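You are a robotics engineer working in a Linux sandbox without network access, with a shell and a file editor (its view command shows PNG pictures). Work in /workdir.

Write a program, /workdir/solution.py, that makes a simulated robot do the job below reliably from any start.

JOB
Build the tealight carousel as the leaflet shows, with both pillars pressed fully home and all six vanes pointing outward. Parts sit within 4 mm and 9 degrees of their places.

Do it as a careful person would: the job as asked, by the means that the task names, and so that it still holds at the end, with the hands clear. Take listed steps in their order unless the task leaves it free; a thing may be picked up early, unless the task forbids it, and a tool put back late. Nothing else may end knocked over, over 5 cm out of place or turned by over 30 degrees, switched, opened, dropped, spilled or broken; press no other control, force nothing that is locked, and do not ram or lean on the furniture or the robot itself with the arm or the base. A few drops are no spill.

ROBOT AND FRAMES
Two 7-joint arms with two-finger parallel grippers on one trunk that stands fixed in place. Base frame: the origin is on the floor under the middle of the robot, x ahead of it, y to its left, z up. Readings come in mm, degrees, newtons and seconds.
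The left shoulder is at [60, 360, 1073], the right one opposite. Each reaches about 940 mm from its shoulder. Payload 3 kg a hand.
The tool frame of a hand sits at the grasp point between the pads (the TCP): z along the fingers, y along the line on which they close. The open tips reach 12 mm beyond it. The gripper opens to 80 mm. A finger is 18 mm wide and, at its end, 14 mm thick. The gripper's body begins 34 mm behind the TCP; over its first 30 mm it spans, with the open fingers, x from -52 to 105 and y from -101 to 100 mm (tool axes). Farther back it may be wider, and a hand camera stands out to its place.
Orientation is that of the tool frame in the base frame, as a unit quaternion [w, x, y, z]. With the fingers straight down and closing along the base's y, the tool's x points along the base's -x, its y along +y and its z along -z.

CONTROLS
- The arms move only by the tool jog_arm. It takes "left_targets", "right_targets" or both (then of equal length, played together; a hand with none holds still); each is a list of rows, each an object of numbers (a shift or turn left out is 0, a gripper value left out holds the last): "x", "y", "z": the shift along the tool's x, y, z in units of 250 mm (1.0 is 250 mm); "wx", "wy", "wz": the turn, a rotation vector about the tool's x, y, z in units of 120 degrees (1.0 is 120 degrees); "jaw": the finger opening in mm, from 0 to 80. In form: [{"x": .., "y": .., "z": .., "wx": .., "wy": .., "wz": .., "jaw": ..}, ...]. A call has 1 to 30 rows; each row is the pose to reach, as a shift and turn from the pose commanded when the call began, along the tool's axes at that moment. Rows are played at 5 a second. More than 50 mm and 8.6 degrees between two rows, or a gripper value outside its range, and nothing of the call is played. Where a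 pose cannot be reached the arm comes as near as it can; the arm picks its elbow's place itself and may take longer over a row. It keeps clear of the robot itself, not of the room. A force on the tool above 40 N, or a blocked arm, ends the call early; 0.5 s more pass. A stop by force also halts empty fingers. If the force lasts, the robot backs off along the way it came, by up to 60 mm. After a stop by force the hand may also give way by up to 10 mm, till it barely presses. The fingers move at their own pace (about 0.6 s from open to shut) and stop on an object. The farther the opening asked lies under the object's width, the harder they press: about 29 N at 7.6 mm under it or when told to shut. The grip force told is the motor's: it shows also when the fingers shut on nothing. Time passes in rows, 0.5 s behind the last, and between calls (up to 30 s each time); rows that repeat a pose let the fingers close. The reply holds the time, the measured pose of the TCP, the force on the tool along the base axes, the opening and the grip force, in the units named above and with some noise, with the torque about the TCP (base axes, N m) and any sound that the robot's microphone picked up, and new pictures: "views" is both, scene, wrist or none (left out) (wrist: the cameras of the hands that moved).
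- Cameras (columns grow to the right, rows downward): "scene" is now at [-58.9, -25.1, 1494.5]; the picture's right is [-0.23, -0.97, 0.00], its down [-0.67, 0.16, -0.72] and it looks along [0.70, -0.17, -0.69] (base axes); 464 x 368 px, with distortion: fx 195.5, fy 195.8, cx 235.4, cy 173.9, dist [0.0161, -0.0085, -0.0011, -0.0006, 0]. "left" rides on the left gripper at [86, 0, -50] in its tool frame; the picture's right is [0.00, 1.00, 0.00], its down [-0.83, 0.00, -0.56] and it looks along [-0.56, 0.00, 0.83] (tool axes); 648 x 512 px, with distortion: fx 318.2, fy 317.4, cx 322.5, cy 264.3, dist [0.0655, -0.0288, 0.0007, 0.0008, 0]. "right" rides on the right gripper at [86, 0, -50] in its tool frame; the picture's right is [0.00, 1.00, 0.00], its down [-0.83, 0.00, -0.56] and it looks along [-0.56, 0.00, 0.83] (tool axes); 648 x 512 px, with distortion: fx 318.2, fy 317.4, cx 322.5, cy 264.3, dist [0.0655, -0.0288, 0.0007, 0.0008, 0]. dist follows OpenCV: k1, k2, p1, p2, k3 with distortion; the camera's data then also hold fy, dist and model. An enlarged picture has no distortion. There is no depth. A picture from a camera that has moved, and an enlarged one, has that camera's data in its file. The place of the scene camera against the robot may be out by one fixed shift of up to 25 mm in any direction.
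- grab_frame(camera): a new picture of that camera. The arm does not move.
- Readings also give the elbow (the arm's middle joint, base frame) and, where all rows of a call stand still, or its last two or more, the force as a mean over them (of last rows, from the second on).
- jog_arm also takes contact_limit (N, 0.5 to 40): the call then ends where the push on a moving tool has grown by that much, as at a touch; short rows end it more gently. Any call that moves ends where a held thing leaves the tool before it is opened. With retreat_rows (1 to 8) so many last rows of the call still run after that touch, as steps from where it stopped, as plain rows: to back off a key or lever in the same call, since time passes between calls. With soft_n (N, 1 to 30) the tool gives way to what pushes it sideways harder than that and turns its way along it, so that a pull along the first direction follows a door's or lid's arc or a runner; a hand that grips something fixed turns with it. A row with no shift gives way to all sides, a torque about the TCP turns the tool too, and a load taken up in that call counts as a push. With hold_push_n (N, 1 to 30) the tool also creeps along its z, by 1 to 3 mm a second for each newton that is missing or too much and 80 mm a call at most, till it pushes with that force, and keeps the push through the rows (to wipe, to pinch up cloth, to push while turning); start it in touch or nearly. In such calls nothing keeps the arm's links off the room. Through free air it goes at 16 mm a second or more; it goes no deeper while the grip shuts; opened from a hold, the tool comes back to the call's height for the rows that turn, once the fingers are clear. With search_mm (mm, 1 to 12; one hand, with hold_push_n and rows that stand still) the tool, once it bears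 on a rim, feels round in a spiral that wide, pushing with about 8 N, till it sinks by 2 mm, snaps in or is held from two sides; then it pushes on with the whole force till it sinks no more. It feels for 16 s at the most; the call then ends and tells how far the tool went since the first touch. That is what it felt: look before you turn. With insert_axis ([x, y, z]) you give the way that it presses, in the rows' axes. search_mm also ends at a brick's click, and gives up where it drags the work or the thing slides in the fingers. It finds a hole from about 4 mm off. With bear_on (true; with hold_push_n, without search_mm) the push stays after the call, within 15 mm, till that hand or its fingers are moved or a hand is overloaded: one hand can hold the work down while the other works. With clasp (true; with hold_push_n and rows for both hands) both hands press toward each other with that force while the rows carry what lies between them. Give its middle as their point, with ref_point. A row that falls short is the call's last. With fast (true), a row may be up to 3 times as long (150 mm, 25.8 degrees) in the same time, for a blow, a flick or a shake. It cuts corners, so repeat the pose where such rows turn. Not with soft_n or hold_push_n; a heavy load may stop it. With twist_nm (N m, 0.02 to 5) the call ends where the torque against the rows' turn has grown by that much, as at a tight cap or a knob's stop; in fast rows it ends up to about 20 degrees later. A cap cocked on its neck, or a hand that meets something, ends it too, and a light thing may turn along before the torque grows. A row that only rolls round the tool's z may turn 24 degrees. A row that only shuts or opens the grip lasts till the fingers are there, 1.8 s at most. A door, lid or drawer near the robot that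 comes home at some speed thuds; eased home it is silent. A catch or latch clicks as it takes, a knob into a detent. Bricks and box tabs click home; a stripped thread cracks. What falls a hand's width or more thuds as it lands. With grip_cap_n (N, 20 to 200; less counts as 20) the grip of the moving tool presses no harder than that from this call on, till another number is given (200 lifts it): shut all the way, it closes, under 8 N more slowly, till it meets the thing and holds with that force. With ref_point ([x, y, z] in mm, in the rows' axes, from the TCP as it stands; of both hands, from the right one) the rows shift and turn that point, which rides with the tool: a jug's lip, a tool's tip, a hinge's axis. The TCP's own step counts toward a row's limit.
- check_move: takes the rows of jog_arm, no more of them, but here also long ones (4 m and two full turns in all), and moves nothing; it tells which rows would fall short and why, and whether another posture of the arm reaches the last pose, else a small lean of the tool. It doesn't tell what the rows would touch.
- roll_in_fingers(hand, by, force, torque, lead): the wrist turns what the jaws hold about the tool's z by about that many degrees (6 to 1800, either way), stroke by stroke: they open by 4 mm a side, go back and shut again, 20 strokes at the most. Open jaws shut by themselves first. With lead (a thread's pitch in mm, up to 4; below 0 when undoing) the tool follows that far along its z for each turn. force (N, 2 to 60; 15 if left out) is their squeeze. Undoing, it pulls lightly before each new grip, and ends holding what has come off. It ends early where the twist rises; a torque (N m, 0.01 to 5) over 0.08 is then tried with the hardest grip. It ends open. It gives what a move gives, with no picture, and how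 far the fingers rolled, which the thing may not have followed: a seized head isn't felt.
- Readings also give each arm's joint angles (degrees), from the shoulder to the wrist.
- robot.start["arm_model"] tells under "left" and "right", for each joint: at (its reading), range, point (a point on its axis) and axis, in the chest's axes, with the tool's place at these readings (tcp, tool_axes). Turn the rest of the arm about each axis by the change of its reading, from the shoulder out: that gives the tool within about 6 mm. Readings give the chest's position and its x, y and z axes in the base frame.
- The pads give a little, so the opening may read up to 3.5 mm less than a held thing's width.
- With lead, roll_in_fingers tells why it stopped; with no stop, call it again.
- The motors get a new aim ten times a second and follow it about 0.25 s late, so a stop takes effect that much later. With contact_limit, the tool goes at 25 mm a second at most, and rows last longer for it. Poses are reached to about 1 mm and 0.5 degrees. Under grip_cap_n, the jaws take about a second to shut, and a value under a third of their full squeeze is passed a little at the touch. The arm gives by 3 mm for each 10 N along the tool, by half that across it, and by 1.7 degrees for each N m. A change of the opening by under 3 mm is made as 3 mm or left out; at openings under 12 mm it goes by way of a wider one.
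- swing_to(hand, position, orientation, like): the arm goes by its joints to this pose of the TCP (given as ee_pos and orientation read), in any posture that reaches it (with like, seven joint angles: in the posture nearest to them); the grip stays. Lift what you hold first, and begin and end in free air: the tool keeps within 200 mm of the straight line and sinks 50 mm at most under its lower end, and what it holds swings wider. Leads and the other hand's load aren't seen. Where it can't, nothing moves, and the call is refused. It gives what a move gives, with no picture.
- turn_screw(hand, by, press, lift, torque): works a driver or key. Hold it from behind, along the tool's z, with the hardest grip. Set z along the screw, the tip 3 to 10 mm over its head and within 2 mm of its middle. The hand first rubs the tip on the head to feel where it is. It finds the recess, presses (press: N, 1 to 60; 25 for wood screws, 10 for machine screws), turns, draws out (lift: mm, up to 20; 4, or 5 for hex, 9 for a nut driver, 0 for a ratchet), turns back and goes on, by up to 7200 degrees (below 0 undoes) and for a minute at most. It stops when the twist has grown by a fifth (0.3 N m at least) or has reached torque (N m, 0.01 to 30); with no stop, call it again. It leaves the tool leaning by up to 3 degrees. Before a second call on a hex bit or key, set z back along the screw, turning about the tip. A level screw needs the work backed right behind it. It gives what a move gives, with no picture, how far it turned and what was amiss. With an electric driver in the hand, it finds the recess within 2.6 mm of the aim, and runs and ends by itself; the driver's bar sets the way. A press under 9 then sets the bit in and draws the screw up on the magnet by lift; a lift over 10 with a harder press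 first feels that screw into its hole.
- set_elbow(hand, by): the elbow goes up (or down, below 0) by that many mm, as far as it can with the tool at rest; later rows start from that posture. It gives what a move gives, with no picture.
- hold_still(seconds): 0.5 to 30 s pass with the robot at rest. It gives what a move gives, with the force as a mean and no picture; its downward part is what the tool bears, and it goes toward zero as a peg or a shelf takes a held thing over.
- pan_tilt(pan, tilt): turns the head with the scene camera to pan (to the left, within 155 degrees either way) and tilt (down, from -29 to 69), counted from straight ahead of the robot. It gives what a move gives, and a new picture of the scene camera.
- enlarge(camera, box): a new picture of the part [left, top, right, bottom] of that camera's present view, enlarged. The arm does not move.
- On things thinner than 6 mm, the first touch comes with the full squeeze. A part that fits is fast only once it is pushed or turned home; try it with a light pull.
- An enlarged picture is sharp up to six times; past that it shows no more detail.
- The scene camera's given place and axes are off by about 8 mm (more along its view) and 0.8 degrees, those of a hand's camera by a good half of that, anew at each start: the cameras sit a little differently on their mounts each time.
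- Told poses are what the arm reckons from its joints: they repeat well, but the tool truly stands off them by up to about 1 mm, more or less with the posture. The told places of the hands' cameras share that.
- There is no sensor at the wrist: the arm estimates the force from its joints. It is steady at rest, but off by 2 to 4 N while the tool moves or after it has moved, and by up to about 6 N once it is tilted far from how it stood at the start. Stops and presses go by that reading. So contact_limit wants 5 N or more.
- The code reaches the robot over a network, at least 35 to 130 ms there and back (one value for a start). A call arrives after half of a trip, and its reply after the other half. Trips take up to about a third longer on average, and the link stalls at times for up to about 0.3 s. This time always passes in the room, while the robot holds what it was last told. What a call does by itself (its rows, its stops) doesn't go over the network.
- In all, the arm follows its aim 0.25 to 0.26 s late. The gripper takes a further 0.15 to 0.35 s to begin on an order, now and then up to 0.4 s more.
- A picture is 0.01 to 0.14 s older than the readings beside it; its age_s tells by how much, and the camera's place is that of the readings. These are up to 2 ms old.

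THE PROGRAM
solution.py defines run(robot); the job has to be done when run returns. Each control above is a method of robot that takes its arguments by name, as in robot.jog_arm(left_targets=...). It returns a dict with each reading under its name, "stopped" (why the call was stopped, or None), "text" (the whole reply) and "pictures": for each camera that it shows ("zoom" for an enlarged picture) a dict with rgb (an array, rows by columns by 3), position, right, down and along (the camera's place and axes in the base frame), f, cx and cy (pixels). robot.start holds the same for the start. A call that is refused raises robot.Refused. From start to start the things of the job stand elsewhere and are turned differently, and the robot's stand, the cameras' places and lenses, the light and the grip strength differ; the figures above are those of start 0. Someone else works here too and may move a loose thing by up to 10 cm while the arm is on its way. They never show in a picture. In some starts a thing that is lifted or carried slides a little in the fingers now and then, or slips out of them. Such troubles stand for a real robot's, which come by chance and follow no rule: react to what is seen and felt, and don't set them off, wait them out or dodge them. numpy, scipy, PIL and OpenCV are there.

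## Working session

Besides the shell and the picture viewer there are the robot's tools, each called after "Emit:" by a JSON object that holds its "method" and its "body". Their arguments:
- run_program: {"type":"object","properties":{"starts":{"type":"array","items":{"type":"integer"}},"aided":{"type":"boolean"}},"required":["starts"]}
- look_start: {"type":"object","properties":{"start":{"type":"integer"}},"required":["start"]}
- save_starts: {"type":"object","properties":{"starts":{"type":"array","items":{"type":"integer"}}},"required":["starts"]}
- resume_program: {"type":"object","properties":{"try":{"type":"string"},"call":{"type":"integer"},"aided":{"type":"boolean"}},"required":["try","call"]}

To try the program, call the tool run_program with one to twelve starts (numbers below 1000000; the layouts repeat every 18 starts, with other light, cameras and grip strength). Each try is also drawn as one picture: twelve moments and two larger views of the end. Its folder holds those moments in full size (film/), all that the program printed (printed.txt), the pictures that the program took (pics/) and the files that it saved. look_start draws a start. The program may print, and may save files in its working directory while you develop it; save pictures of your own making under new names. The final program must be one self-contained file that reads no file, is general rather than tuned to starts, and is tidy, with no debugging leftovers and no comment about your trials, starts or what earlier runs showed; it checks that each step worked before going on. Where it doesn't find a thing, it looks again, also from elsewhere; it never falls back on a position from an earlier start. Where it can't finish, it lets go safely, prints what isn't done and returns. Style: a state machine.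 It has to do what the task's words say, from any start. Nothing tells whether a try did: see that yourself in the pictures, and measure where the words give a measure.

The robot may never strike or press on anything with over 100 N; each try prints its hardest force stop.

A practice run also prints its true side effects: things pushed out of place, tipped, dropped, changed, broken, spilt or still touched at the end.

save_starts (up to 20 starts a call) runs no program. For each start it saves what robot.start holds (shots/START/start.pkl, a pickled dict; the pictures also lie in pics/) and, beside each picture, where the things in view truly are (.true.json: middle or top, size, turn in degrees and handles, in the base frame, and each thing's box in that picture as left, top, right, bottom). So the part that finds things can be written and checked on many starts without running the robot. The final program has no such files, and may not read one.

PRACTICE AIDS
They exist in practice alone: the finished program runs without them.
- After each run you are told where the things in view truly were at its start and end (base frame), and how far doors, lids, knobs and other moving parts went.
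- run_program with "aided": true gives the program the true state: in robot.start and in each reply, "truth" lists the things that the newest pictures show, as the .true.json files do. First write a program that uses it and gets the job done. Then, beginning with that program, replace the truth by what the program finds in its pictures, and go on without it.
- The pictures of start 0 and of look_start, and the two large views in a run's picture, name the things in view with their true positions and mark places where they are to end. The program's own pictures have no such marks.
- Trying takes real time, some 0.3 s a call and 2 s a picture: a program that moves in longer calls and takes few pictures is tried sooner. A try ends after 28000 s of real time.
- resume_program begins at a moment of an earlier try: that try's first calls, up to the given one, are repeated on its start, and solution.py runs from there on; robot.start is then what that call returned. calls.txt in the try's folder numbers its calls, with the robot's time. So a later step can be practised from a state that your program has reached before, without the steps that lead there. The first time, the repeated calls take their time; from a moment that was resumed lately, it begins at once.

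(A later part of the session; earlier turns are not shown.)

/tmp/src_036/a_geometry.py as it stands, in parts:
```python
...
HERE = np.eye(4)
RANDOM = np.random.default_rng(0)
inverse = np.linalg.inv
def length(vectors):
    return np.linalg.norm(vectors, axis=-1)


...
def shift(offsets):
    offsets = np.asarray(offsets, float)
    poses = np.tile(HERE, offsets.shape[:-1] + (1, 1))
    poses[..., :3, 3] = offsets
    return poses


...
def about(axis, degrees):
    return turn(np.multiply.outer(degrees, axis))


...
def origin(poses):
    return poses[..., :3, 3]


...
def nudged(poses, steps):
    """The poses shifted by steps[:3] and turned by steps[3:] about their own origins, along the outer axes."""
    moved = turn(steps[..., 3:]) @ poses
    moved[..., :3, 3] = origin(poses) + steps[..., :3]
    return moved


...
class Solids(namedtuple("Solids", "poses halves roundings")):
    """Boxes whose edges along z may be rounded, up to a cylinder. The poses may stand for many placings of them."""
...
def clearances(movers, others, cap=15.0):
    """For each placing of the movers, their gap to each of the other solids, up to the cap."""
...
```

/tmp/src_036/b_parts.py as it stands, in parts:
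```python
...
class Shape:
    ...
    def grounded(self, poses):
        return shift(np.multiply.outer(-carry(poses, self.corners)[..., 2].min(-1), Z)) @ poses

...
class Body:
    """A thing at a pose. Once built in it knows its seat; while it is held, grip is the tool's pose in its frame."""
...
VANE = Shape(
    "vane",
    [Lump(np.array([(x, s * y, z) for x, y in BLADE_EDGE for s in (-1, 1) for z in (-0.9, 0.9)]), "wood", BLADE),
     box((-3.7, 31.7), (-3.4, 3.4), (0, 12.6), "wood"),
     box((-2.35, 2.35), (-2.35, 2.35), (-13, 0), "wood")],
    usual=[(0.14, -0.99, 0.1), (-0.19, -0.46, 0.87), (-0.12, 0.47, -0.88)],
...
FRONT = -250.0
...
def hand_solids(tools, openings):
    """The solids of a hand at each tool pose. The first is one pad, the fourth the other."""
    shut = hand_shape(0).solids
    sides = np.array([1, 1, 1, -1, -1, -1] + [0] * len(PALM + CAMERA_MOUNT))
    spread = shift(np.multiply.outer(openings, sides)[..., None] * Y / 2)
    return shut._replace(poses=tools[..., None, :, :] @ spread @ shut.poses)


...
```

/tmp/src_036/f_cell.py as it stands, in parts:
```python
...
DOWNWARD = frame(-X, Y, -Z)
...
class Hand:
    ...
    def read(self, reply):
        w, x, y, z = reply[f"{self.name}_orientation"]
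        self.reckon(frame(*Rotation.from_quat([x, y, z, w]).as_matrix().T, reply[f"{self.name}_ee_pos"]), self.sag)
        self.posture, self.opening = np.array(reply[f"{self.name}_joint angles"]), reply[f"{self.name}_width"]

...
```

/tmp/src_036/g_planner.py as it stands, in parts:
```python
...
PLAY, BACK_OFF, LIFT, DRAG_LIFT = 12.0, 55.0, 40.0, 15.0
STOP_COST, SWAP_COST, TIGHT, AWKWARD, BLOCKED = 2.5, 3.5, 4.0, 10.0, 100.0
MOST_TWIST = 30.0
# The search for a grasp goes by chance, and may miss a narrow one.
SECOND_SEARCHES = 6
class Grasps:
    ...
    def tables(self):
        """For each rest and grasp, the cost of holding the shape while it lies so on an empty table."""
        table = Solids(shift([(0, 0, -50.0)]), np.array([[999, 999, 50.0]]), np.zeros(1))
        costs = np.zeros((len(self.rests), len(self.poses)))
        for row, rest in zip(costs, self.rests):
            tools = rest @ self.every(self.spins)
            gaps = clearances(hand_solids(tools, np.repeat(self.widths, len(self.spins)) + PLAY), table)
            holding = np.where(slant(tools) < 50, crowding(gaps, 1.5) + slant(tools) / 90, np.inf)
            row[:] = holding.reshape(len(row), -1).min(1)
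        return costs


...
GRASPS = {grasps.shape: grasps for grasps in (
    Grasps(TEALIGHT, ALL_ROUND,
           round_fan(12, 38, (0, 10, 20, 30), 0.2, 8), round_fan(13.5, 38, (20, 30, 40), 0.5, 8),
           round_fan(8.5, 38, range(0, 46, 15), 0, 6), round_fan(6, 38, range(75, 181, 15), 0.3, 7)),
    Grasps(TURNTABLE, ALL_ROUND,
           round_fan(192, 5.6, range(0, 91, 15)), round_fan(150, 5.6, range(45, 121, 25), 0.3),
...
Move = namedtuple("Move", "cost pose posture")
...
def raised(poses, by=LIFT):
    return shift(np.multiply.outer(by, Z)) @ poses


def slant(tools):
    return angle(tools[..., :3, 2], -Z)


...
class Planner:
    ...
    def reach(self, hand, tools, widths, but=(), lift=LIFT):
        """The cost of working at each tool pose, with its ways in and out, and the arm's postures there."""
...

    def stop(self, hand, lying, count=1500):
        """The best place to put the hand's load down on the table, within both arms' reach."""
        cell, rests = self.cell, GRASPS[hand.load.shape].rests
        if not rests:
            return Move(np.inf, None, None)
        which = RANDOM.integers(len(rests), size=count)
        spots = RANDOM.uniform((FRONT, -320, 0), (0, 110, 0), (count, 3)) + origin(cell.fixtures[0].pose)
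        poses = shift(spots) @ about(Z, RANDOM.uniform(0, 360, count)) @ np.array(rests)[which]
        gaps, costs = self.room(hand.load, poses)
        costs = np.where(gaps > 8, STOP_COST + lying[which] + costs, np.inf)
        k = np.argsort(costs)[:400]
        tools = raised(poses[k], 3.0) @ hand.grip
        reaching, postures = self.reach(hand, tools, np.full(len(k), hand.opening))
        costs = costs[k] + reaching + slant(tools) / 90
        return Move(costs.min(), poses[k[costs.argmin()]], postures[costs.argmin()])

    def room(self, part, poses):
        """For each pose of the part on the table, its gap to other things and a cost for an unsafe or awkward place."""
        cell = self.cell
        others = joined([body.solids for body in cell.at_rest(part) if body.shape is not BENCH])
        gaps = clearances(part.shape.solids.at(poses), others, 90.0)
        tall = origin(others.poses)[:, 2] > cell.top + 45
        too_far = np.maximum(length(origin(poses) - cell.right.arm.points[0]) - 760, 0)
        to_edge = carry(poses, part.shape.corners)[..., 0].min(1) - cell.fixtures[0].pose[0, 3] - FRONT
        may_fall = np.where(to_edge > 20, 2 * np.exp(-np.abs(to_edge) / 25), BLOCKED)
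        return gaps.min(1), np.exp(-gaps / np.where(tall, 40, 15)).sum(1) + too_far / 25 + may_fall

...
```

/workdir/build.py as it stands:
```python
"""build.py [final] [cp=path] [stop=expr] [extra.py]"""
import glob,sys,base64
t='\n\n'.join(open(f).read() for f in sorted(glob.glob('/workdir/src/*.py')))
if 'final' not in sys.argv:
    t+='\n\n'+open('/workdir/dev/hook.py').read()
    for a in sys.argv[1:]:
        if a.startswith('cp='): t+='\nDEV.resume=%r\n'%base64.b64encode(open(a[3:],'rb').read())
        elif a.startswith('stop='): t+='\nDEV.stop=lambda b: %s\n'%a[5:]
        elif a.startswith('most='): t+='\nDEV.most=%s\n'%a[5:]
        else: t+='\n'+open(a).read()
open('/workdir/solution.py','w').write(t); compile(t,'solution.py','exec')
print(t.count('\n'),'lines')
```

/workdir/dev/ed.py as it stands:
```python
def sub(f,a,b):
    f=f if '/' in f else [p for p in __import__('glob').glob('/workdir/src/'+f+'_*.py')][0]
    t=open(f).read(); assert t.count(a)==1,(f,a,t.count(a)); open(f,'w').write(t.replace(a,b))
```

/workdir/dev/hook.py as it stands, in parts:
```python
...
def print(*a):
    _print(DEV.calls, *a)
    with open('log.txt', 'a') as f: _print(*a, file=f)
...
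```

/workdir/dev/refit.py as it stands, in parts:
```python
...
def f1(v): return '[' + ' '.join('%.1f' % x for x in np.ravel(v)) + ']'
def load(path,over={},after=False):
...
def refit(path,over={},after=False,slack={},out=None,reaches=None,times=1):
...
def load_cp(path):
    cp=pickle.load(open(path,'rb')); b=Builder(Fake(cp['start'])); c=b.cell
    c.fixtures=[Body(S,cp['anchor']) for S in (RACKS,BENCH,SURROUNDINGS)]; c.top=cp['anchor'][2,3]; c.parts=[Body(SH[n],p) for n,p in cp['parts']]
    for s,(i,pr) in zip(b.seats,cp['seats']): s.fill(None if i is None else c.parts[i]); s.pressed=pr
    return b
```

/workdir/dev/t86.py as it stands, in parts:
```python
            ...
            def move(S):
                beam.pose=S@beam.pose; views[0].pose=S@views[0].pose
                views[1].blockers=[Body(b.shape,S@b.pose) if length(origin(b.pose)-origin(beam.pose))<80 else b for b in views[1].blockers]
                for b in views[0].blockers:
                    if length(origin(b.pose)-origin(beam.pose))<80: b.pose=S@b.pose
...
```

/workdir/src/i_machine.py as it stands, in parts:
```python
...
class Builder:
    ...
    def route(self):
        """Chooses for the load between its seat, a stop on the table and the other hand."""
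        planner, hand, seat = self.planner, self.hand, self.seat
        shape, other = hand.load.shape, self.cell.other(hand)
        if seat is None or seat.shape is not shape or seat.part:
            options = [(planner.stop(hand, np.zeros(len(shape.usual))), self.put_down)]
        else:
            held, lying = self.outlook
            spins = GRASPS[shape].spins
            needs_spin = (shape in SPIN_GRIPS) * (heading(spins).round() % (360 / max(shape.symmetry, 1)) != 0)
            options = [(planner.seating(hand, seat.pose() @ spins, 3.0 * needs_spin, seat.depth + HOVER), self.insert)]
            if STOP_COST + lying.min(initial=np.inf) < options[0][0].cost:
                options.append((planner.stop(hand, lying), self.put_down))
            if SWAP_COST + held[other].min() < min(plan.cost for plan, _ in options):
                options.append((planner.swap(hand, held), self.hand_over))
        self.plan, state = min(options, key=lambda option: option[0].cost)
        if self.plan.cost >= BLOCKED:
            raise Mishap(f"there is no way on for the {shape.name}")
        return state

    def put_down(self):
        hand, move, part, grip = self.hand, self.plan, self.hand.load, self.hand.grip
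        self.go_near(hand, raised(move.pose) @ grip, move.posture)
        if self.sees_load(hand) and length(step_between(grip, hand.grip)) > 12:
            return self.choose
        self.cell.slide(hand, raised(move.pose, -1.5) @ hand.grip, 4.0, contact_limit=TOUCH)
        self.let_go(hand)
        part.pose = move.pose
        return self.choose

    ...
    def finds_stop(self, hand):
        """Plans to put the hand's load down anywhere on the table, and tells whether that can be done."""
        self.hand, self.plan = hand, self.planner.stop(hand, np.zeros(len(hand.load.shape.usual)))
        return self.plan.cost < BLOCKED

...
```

View /workdir/dev/mont.png

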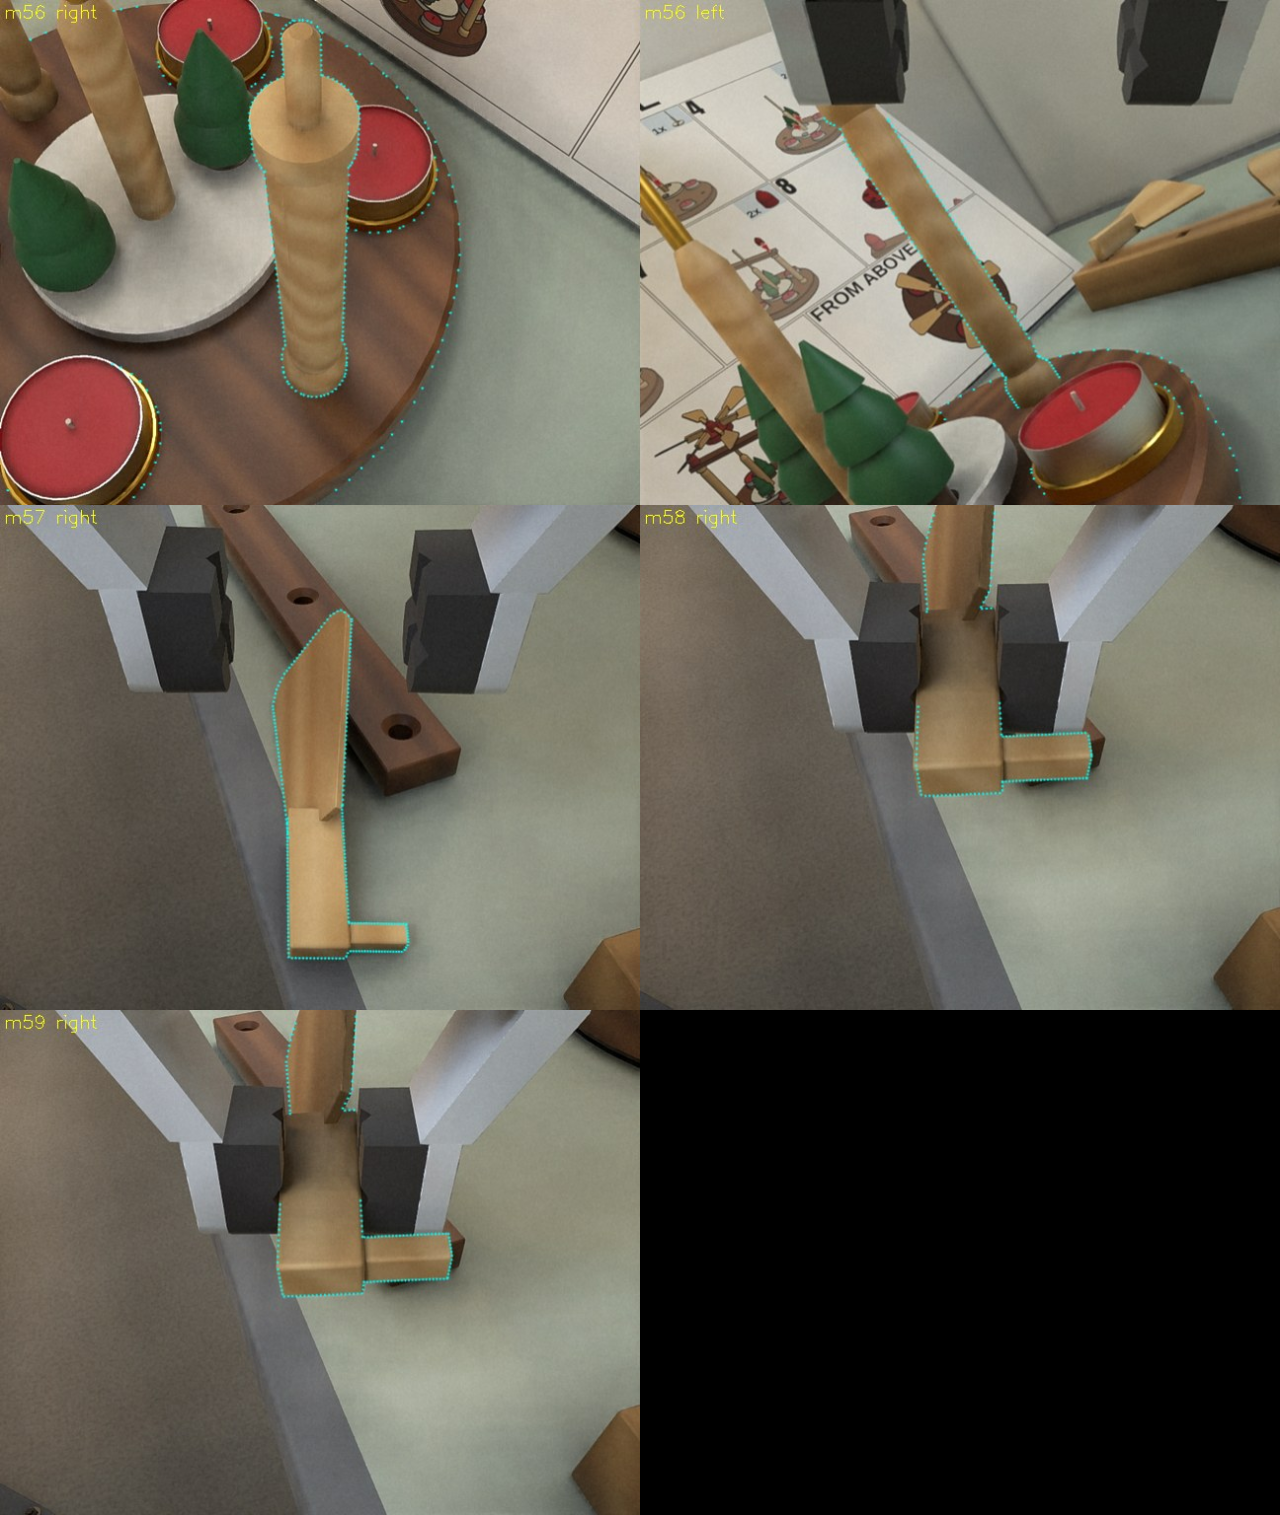

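```bash
cd /workdir; cat > dev/t90.py <<'E'
exec(open('/workdir/dev/refit.py').read())
b=load_cp('/workdir/runs/037_start66/cp406.pkl'); c=b.cell; P=b.planner
d=pickle.load(open('/workdir/runs/037_start66/m058.pkl','rb'))
n,before,grip,sl,aft=d['loose'][0]
tool=[t for h,t,o in d['hands'] if h=='right'][0]; op=[o for h,t,o in d['hands'] if h=='right'][0]
part=min((p for p in c.parts if p.shape is VANE),key=lambda p:length(origin(p.pose)-origin(aft)))
h=c.right; part.pose=aft; part.grip=inverse(aft)@tool; h.load=part; h.opening=op
print('grip',f1(origin(part.grip)),part.grip[:3,:3].round(2),op)
for r in VANE.usual:
    t=r@part.grip; print('rest',f1(origin(t)),'slant',slant(t),'lowest',clearances(hand_solids(t[None],np.array([op+PLAY])),Solids(shift([(0, 0, -50.0)]), np.array([[999, 999, 50.0]]), np.zeros(1))))
for _ in range(3): print(P.stop(h,np.zeros(3)).cost)
E
python3 dev/t90.py; cat src/f_cell.py | sed -n 1,140p
```

```text
grip [18.2 -6.2 6.0] [[-1.   0.  -0.1]
 [-0.1 -0.1  1. ]
 [ 0.   1.   0.1]] 12.5
rest [16.3 7.5 13.4] slant 9.218602027045229 lowest [[-2.7]]
rest [19.3 -3.6 17.4] slant 67.68629006366783 lowest [[-64.7]]
rest [14.0 10.1 6.8] slant 115.16998986935904 lowest [[-130.3]]
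105.60345274684437
105.50443403202995
105.51325975758557
# ---------------------------------------------------------------------------------------------------------------------
# The robot at its bench: readings, moves and pictures
# ---------------------------------------------------------------------------------------------------------------------

CAMERA_PLACE = np.array([86.0, 0, -50])
DOWNWARD = frame(-X, Y, -Z)
TRAVEL_GAP = 14.0


class Mishap(Exception):
    """A step didn't work out. The state machine takes stock and tries anew."""


class NoWay(Mishap):
    """A move couldn't be made, but nothing has been touched."""


def camera_turn(picture):
    return frame(picture["right"], picture["down"], picture["along"])


class Hand:
    """A gripper with its arm and its camera. The sag is how the tool stands off its told pose in this posture."""

    def __init__(self, name, start):
        self.name = name
        self.arm = Arm(start["arm_model"][name], frame(*start["chest axes"], start["chest position"]))
        self.side = np.sign(self.arm.points[0, 1])
        self.lens = {key: value for key, value in start["pictures"][name].items() if key != "rgb"}
        self.frame_size = np.array(start["pictures"][name]["rgb"].shape[1::-1])
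        self.mount = inverse(self.arm.tool) @ camera_turn(self.lens)
        self.mount[:3, 3] = CAMERA_PLACE
        self.mount_error, self.sag, self.cast = HERE, HERE, np.zeros(2)
        self.load, self.grip_width = None, 0.0
        self.read(start)

    def read(self, reply):
        w, x, y, z = reply[f"{self.name}_orientation"]
        self.reckon(frame(*Rotation.from_quat([x, y, z, w]).as_matrix().T, reply[f"{self.name}_ee_pos"]), self.sag)
        self.posture, self.opening = np.array(reply[f"{self.name}_joint angles"]), reply[f"{self.name}_width"]

    def reckon(self, told, sag):
        self.told, self.sag, self.tool = told, sag, sag @ told
        if self.load:
            self.load.pose = self.tool @ inverse(self.grip)

    def take(self, load):
        """Notes that the hand holds the load where that now is."""
        self.load, self.grip_width, load.grip = load, self.opening, inverse(load.pose) @ self.tool

    def drop(self):
        self.load.grip = self.load = None

    @property
    def grip(self):
        return self.load.grip

    @property
    def camera(self):
        return self.tool @ self.mount @ self.mount_error

    def bodies(self, camera=True):
        return [Body(hand_shape(round(self.opening), camera), self.tool)] + self.arm.bodies(self.posture)

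    def solids(self, postures, openings=None):
        """The arm, the hand and, unless openings are given, the present load, in each posture."""
        tools = self.arm.forward(postures)
        groups = [hand_solids(tools, self.opening if openings is None else openings), self.arm.solids(postures)]
        if self.load and openings is None:
            groups.append(self.load.shape.solids.at(tools @ inverse(self.grip)))
        return joined(groups)

    def window(self, points):
        """The box of the camera's picture that holds the points."""
        local = carry(inverse(self.camera), points)
        plane = np.clip(local[:, :2] / np.maximum(local[:, 2:], 10), -1.1, 1.1)
        plane *= 1 + np.polyval([self.lens["dist"][1], self.lens["dist"][0], 0], np.square(plane).sum(1))[:, None]
        pixels = np.clip(plane * self.lens["f"] + (self.lens["cx"], self.lens["cy"]), 0, self.frame_size)
        size = self.frame_size * np.clip(((np.ptp(pixels, axis=0) + 16) / self.frame_size).max(), 1 / 6, 1)
        low = np.clip((pixels.min(0) + pixels.max(0) - size) / 2, 0, self.frame_size - size)
        return np.concatenate([low, low + size]).astype(int).tolist()


def effort(a, b):
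    return length((a - b) * (2, 2, 1.5, 1.5, 0.8, 0.8, 0.5))


def legs(arm, start, end):
    """The line between two postures, cut into legs of rows that a jog can take."""
    tools = arm.forward(np.linspace(start, end, 41))
    paces = 40 * step_between(tools[:-1], tools[1:])
    count = int(max(length(paces[:, :3]).max() / 42, length(paces[:, 3:]).max() / 7.5, effort(start, end) / 25)) + 1
    rows = np.linspace(start, end, count + 1)[1:]
    return np.array_split(rows, count // 14 + 1) if effort(start, end) > 0.3 else []


def way_stations(arm, ends, count):
    """Postures that may lie on a way between the two ends: above or beside either, or high up between them."""
    near, between = np.repeat(ends, count, 0), ends[0] + RANDOM.uniform(0, 1, (count, 1)) * (ends[1] - ends[0])
    rises = np.tile(np.linspace(40, 280, count), 2)[:, None]
    above = (shift(rises * RANDOM.uniform((-0.4, -0.2, 1), (0, 0.2, 1), (2 * count, 3))
                   - np.outer(RANDOM.choice([0, 0, 70], 2 * count), X)) @ arm.forward(near)
             @ shift(np.outer(RANDOM.choice([0, 0, 60], 2 * count), -Z)))
    beside = nudged(arm.forward(near), RANDOM.uniform(-1, 1, (2 * count, 6)) * (80, 110, 40, 12, 12, 12)
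                    + (-50, 0, 40, 0, 0, 0))
    high = arm.forward(between)
    high[:, :3, 3] = origin(high) * Y + RANDOM.uniform((480, -150, 950), (700, 150, 1200), (count, 3))
    postures, reached = arm.solve(np.concatenate([above, beside, high]), np.concatenate([near, near, between]))
    return postures[reached]


class Cell:
    """The robot, and what it knows of the things around it."""

    def __init__(self, robot):
        self.robot = robot
        self.left, self.right = self.hands = Hand("left", robot.start), Hand("right", robot.start)
        self.fixtures, self.parts, self.top, self.settled = [], [], None, False

    def other(self, hand):
        return self.left if hand is self.right else self.right

    def scene(self, *but):
        return [body for body in self.fixtures + self.parts if body not in but]

    def at_rest(self, *but):
        """What stands or lies on the bench."""
        return self.scene(self.left.load, self.right.load, *but)

    def stands_in_hole(self, part):
        bearers = [body.solids for body in self.at_rest(part) if body.shape in (RACKS, BASE, HUB)]
        return clearances(part.shape.solids.at(part.pose[None]), joined(bearers)).min() < -3

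    def may_be_brushed(self, body):
        """Whether it is a loose, flat part that lies well on the table."""
        return (body.seat is None and body.shape in (TEALIGHT, BEAM, HUB, VANE)
                and carry(body.pose, body.shape.corners)[:, 0].min() > self.fixtures[0].pose[0, 3] + FRONT + 10)

    def lying_on(self, part):
        """The loose parts that would come up with this one."""
```

```bash
cd /workdir; cat > /tmp/e1.py <<'E'
exec(open('/workdir/dev/ed.py').read())
sub('g','''STOP_COST, SWAP_COST, TIGHT, AWKWARD, BLOCKED = 2.5, 3.5, 4.0, 10.0, 100.0
MOST_TWIST = 30.0
''','''STOP_COST, SWAP_COST, TIGHT, AWKWARD, UNSTEADY, BLOCKED = 2.5, 3.5, 4.0, 10.0, 40.0, 100.0
MOST_TWIST, MOST_DROP = 30.0, 15.0
BARE_TABLE = Solids(shift([(0, 0, -50.0)]), np.array([[999, 999, 50.0]]), np.zeros(1))
''')
sub('g','''        table = Solids(shift([(0, 0, -50.0)]), np.array([[999, 999, 50.0]]), np.zeros(1))
''','')
sub('g','len(self.spins)) + PLAY), table)','len(self.spins)) + PLAY), BARE_TABLE)')
s=open('/workdir/src/g_planner.py').read()
a=s.index('    def stop(self'); z=s.index('    def room(self')
s=s[:a]+'''    def stop(self, hand, lying=itertools.repeat(0.0), count=800):
        """The best place to put the hand's load down on the table, given the cost of the way on from each rest.

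        It is let go as much higher as the fingers reach below it, and at worst in a pose in which it may not stay.
        """
        shape, best = hand.load.shape, Move(np.inf, None, None)
        makeshifts = shape.usual + shape.fallen + [shape.grounded(DOWNWARD @ inverse(hand.grip))]
        rests = [*zip(GRASPS[shape].rests, lying), *((rest, UNSTEADY) for rest in makeshifts)]
        for rest, onward in sorted(rests, key=lambda entry: entry[1]):
            hands = hand_solids((rest @ hand.grip)[None], np.array([hand.opening + PLAY]))
            drop = max(1 - clearances(hands, BARE_TABLE).min(), 0)
            toll = STOP_COST + onward + drop / 2 + slant(rest @ hand.grip) / 90
            if drop > MOST_DROP or toll > best.cost:
                continue
            spots = RANDOM.uniform((FRONT, -320, 0), (0, 110, 0), (count, 3)) + origin(self.cell.fixtures[0].pose)
            poses = shift(spots + drop * Z) @ about(Z, RANDOM.uniform(0, 360, count)) @ shape.centred(rest)
            gaps, costs = self.room(hand.load, poses)
            costs = np.where(gaps > 8, toll + costs, np.inf)
            k = np.argsort(costs)[:300]
            reaching, postures = self.reach(hand, raised(poses[k], 3.0) @ hand.grip, np.full(len(k), hand.opening))
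            i = (costs[k] + reaching).argmin()
            best = min(best, Move(costs[k[i]] + reaching[i], poses[k[i]], postures[i]), key=lambda move: move.cost)
        return best

'''.replace('shape.centred(rest)','rest')+s[z:]
open('/workdir/src/g_planner.py','w').write(s)
sub('i','planner.stop(hand, np.zeros(len(shape.usual)))','planner.stop(hand)')
sub('i','self.planner.stop(hand, np.zeros(len(hand.load.shape.usual)))','self.planner.stop(hand)')
sub('i','''        part.pose = move.pose
        return self.choose''','''        part.pose = raised(part.shape.grounded(move.pose), self.cell.top)
        return self.choose''')
E
python3 /tmp/e1.py; sed -i 's/P.stop(h,np.zeros(3))/P.stop(h)/' dev/t90.py; time python3 dev/t90.py; cat dev/dry.py; cat dev/par.sh
```

```text
grip [18.2 -6.2 6.0] [[-1.   0.  -0.1]
 [-0.1 -0.1  1. ]
 [ 0.   1.   0.1]] 12.5
rest [16.3 7.5 13.4] slant 9.218602027045229 lowest [[-2.7]]
rest [19.3 -3.6 17.4] slant 67.68629006366783 lowest [[-64.7]]
rest [14.0 10.1 6.8] slant 115.16998986935904 lowest [[-130.3]]
7.600291905128583
7.647543977965231
7.607455941260902
# the real Builder on stored layouts, with a kinematic stand-in for the robot and perfect sight
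import glob,pickle,sys,time,os
for _f in sorted(glob.glob('/workdir/src/*.py')): exec(compile(open(_f).read(),_f,'exec'))
if 'PRE' in os.environ: exec(open(os.environ['PRE']).read())
SH={S.name:S for S in list(KIT)+[RACKS]}; OUT=[]; G={}
MOV=['pad','fing','root']*2+['palm','nub','link7','pilot','cam','stalk','upper','elbow','fore','fore2','wr','wr2']+['load']*9
def desc(tool): return '(%d,%d,%d|%d°)'%(*origin(tool),angle(tool[:3,2],-Z))
class R:
    Refused=KeyError
    def __init__(s,st): s.start=st
def setp(h,q,tool=None):
    h.posture=q; h.reckon(h.arm.forward(q) if tool is None else tool,HERE)
def swing(c,h,stops):
    for q in stops: setp(h,q[-1]); G['legs']+=1
def jog(c,h,tools,**k):
    q=h.posture; qs=[]
    if 'hold_push_n' in k: tools=shift(-1.5*Z)@tools
    for t in tools:
        q2,ok=h.arm.solve(t[None],q[None],4); q=q2[0]; qs.append(q)
        if length(origin(h.arm.forward(q))-origin(t))>3: OUT.append('!%s:short%.0f %s %s'%(G['state'],length(origin(h.arm.forward(q))-origin(t)),desc(t),q.round())); break
    b=G['b']; p=b.plan; skip=[getattr(p,'part',None),G.get('last')]; o=c.other(h)
    bodies=c.at_rest(*skip); names=[x.shape.name for x in bodies for l in x.shape.lumps]; S=h.solids(np.array(qs),h.opening)
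    ot=joined([x.solids for x in bodies]+[o.solids(o.posture,o.opening)]); names+=['other']*30
    g=clearances(S,ot)
    if g.min()<0.5:
        i,j=np.unravel_index(g.argmin(),g.shape); m=clearances(Solids(ot.poses[None,j:j+1],ot.halves[j:j+1],ot.roundings[j:j+1]),Solids(S.poses[i],S.halves,S.roundings))[0].argmin()
        OUT.append('!%s:%s-%s%.1f'%(G['state'],MOV[m],names[j],g.min()))
    setp(h,q,tools[-1])
def set_jaws(c,h,w):
    h.opening=w or G['w']
_np=Planner.next_pick
def np_(*a): p=_np(*a); G['vs']=p.cost; return p
Planner.next_pick=np_
_close=Builder.close_on
def close_on(b,h,part,a,w): G['w']=w; _close(b,h,part,a,w); G['w']=0
Builder.close_on=close_on
def survey(st):
    c=st.cell
    if not c.fixtures:
        lay=pickle.load(open(f"dev/lay{G['s']}.pkl",'rb')); a=origin(lay[0][1]).copy(); a[0]=795; a[2]=740
        c.fixtures=[Body(S,shift(a)) for S in (RACKS,BENCH,SURROUNDINGS)]; c.top=740; c.parts=[Body(SH[n],p) for n,p in lay[1:]]; st.assign([])
    for name,place,yaw,lean in FIRST_LOOKS[1:]:
        h=getattr(c,name); q=c.clear_posture(h,shift(place)@DOWNWARD)
        if q is not None: c.try_travel(h,q)
Cell.follow=swing; Cell.jog=jog; Cell.set_jaws=set_jaws; Stock.survey=survey; Stock.register=lambda st,h,*p:0; Stock.measure=lambda st,loose,*a,**k:{b:1.0 for b in loose}
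def wrap(name):
    f=getattr(Builder,name)
    def g(b):
        G['state']=name; p=b.plan; t=time.time()
        if name=='approach':
            OUT.append('\n  '*int(p.cost>4)+'|%s:%s%.1f'%(p.part.shape.name[:2],p.hand.name[0].upper(),p.cost)+(desc(p.part.pose@p.approach)+'pt%d w%d r%d t%d'%(angle(p.part.pose[:3,2],Z),p.width,*rotvec(inverse(p.grip)@p.approach)[::2]) if p.cost>2.5 else '')); G['last']=p.part
        if name in('put_down','hand_over') or name=='insert' and p.cost>2.5: OUT.append('%s%.1f'%(name[:4],p.cost))
        if name=='drag': OUT.append('(vs %.1f)'%G['vs']); OUT.append('\n  |DRAG %s %s%.1f %s pull %s'%(p.touch.part.shape.name,p.touch.hand.name[0],p.cost,desc(p.touch.part.pose@p.touch.approach),p.pull.round())); G['last']=p.touch.part
        if name=='spin': OUT.append('spin'); G['last']=b.spin_needed()[0].part
        if name=='press': G['last']=b.seat.part
        if name=='recover' and b.mishaps>2: return None
        if name=='square_up': OUT.append('SQ'); tl=p.part.pose@p.approach; yaw=rotvec(tl@inverse(p.grip)@inverse(p.part.pose))[2]; c=shift(origin(tl))
        try: r=f(b)
        except Mishap: raise
        except Exception:
            import traceback; traceback.print_exc(); raise
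        if name=='drag': b.cell.parts.append(p.touch.part); p.touch.part.pose=shift(p.pull)@p.touch.part.pose
        if name=='square_up': b.cell.parts.append(p.part); p.part.pose=c@about(Z,yaw-12*np.sign(yaw))@inverse(c)@p.part.pose
        if time.time()-t>10: OUT.append('[%s %ds]'%(name,time.time()-t))
        return r
    g.__name__=name; setattr(Builder,name,g)
for n in 'survey choose single_out drag square_up approach grasp route put_down hand_over insert release press spin recover finish'.split(): wrap(n)
_print=print
def print(*a,**k): OUT.append('<%s>'%' '.join(map(str,a)))
import re
for s in map(int,sys.argv[1:]):
    OUT.clear(); G.update(s=s,legs=0); T0=time.time(); b=G['b']=Builder(R(pickle.load(open(f'shots/{s}/start.pkl','rb')))); b.run()
    _print(s,'%ds legs%d'%(time.time()-T0,G['legs']),re.sub(r'\|\w\w:R[012]\.\d (?=\||\n|<)','',' '.join(OUT)),flush=True)
#!/bin/bash
# par.sh script "args A" "args B"
export OMP_NUM_THREADS=1 OPENBLAS_NUM_THREADS=1; cd /workdir
python3 $1 $2 > dev/a.log 2>&1 & python3 $1 $3 > dev/b.log 2>&1; wait; cat dev/a.log dev/b.log | sed 's/np.float..//g' | cut -c1-${W:-900}
real	0m1.164s
user	0m1.231s
sys	0m0.132s
```

```bash
cd /workdir; cat > dev/t91.py <<'E'
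exec(open('/workdir/dev/refit.py').read())
import time
b=load_cp('/workdir/runs/037_start66/cp406.pkl'); c=b.cell; P=b.planner
for S,g in GRASPS.items():
    out=[]; t=time.time()
    part=Body(S,HERE); c.parts.append(part)
    for i in RANDOM.permutation(len(g.poses))[:24]:
        h=c.hands[i%2]; part.grip=nudged(g.poses[i][None],RANDOM.uniform(-1,1,(1,6))*(2,0.5,2.5,3,5,3))[0]; h.load=part; h.opening=g.widths[i]
        out.append(P.stop(h).cost); h.load=None
    c.parts.remove(part)
    print(S.name,'%.1fs'%((time.time()-t)/len(out)),np.sort(out).round().astype(int))
E
python3 dev/t91.py
```

```text
tealight 0.2s [ 5  5  6  6  6  6  6  6  6  6  6 45 45 45 45 45 45 45 45 45 45 45 45 45]
turntable 0.6s [46 46 46 46 46 46 46 46 46 46 46 46 46 46 46 46 46 46 46 46 46 46 46 46]
tree 0.3s [ 5  5  6  6  6  6  6  6  6 10 13 45 45 45 45 45 45 45 45 45 45 45 45 45]
pillar 0.3s [45 45 45 45 45 45 45 45 45 45 45 45 45 45 45 46 46 46 46 46 46 46 46 46]
beam 0.2s [ 6  6  6  6  6  6  6  6  6  6  6  7  7  7 45 45 45 45 45 45 46 46 46 46]
finial 0.2s [ 5  5  5  6  6  6  6  6  7 11 45 45 45 45 45 45 45 45 45 45]
hub 0.2s [ 6  6  6  6  6  6  6  7  7  8 13 13 45 45 45 45 45 45 45 45 46 46 46 46]
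vane 0.1s [ 6  6  6  6  7  7  7  8  8  8  8  9  9 10 13 13 13 14 45 45 45 45 45 45]
```

```bash
cd /workdir; time W=700 timeout 570 dev/par.sh dev/dry.py "12 2 5 7" "0 3 9 14"
```

```text
12 41s legs200 |tu:L2.5(936,181,910|42°)pt29 w5 r0 t0 inse4.6 spin |tr:L3.2(777,71,779|37°)pt0 w21 r-1 t0 put_6.6 |tr:R1.4 spin |va:R3.8(560,-303,756|1°)pt82 w12 r5 t-1 put_5.7 !put_down:pad-bench0.1 
  |va:R4.6(879,-373,780|7°)pt3 w6 r-7 t0 hand9.1 hand5.2 !insert:pad-hub-0.1 
  |va:R9.2(663,-91,755|1°)pt84 w12 r5 t-1 hand9.4 hand5.3 !insert:pad-hub-0.1 
  |va:R9.3(785,-477,756|3°)pt83 w12 r5 t1 hand9.4 hand5.3 !insert:pad-hub-0.1 <The carousel is built.>
2 36s legs199 
  |tr:L5.1(837,38,780|26°)pt0 w21 r-7 t0 put_6.7 |tr:R1.7 spin |va:R3.8(564,-363,756|2°)pt83 w12 r5 t-2 put_5.7 !put_down:pad-bench0.2 
  |va:R11.6(878,-425,779|11°)pt3 w6 r8 t0 hand9.1 hand5.3 !insert:pad-hub-0.1 
  |va:R9.3(701,-85,755|2°)pt84 w12 r2 t0 hand9.3 hand5.3 !insert:pad-hub-0.1 |va:R1.0 spin <The carousel is built.>
5 116s legs238 
  |te:L8.0(855,133,758|11°)pt1 w38 r7 t0 put_6.0 
  |te:L4.7(768,145,758|1°)pt1 w38 r0 t0 put_6.6 |tr:R1.4 spin |va:R1.8 put_6.6 |hu:R0.4 [single_out 26s] 
  |va:R18.2(895,-468,755|18°)pt82 w12 r5 t-35 SQ [single_out 43s] 
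  |va:R12.1(895,-467,754|17°)pt82 w12 r-1 t-19 hand9.2 hand5.0 !insert:pad-hub-0.1 
  |va:R9.8(634,-512,754|1°)pt83 w12 r-6 t-7 hand9.5 hand5.2 
  |va:R9.5(654,-308,754|3°)pt82 w12 r-6 t0 hand9.5 hand5.3 !insert:pad-hub-0.1 
  |va:R8.7(660,-113,764|23°)pt29 w6 r4 t1 hand8.8 hand4.9 spin <The carousel is built.>
7 74s legs192 
  |te:L4.9(817,62,758|15°)pt1 w38 r4 t0 put_5.9 |tr:R2.3 spin |fi:R3.8(637,-604,754|17°)pt0 w18 r0 t0 !grasp:cam-vane0.0 |hu:R0.3 [single_out 20s] 
  |va:R19.1(868,-557,754|20°)pt83 w12 r-21 t39 SQ [single_out 22s] 
  |va:R11.1(868,-559,754|18°)pt83 w12 r-10 t11 hand9.1 hand4.8 
  |va:R10.1(786,-499,754|0°)pt82 w12 r-7 t11 hand9.4 hand5.2 !insert:pad-hub-0.1 <The carousel is built.>
0 176s legs223 |te:L3.3(746,40,759|0°)pt0 w38 r0 t0 put_6.0 
  |tr:L5.8(852,59,779|26°)pt0 w21 r9 t0 put_6.7 |tr:R1.5 spin |hu:R0.2 [single_out 42s] 
  |va:R11.0(698,-556,755|21°)pt83 w12 r-11 t11 hand9.1 hand5.0 !insert:pad-hub-0.1 [single_out 44s] 
  |va:R20.2(887,-517,755|19°)pt78 w12 r4 t49 SQ [single_out 49s] 
  |va:R12.0(888,-518,754|19°)pt78 w12 r-5 t14 hand9.8 hand5.2 
  |va:R9.2(632,-223,755|0°)pt82 w12 r6 t1 hand9.2 hand5.1 |va:R1.3 spin <The carousel is built.>
3 77s legs200 |tr:R1.9 spin 
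  |va:R10.1(704,-548,755|14°)pt83 w12 r-8 t8 hand9.1 hand4.9 
  |va:R9.4(621,-533,755|1°)pt82 w12 r7 t0 hand9.2 hand5.1 !insert:pad-hub-0.1 |va:R1.0 [single_out 42s] 
  |va:R13.2(894,-530,756|27°)pt81 w12 r6 t-25 hand9.4 hand5.3 !insert:pad-hub-0.1 <The carousel is built.>
9 54s legs196 |tr:R1.5 spin |va:R3.9(550,-343,756|6°)pt82 w12 r5 t1 put_6.0 !put_down:pad-bench0.1 |fi:R0.7 [single_out 20s] (vs 108.3) 
  |DRAG hub l8.7 (876,51,770|31°) pull [-131.  -15.    0.] |va:R3.5(878,-425,780|11°)pt3 w6 r-8 t0 
  |va:R9.8(810,-563,756|12°)pt83 w12 r-8 t9 hand9.1 hand4.9 
  |va:L7.1(614,44,759|15°)pt84 w1 r-18 t0 hand5.1 <The carousel is built.>
14 77s legs204 |te:L3.4(760,58,760|0°)pt1 w38 r0 t0 put_6.7 |tr:R1.9 spin 
  |va:R4.4(878,-426,779|13°)pt3 w6 r-8 t0 [single_out 41s] 
  |va:R11.1(691,-572,754|8°)pt82 w12 r-5 t20 hand9.6 hand5.2 !insert:pad-hub-0.1 
  |va:R9.5(827,-502,754|2°)pt82 w12 r-5 t0 hand9.6 hand5.2 <The carousel is built.>
real	6m26.879s
user	10m47.063s
sys	0m1.507s
```

```bash
cd /workdir; rm -rf /tmp/src_038; cp -r src /tmp/src_038; python3 build.py most=8; wc -l solution.py; tail -3 solution.py | cut -c1-200
```

```text
2776 lines
2776 solution.py
    b.run(); print('end; real %.0f s, cpu %.0f s, mishaps %d' % (time.time() - DEV.t0, time.process_time(), b.mishaps))

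DEV.most=8
```

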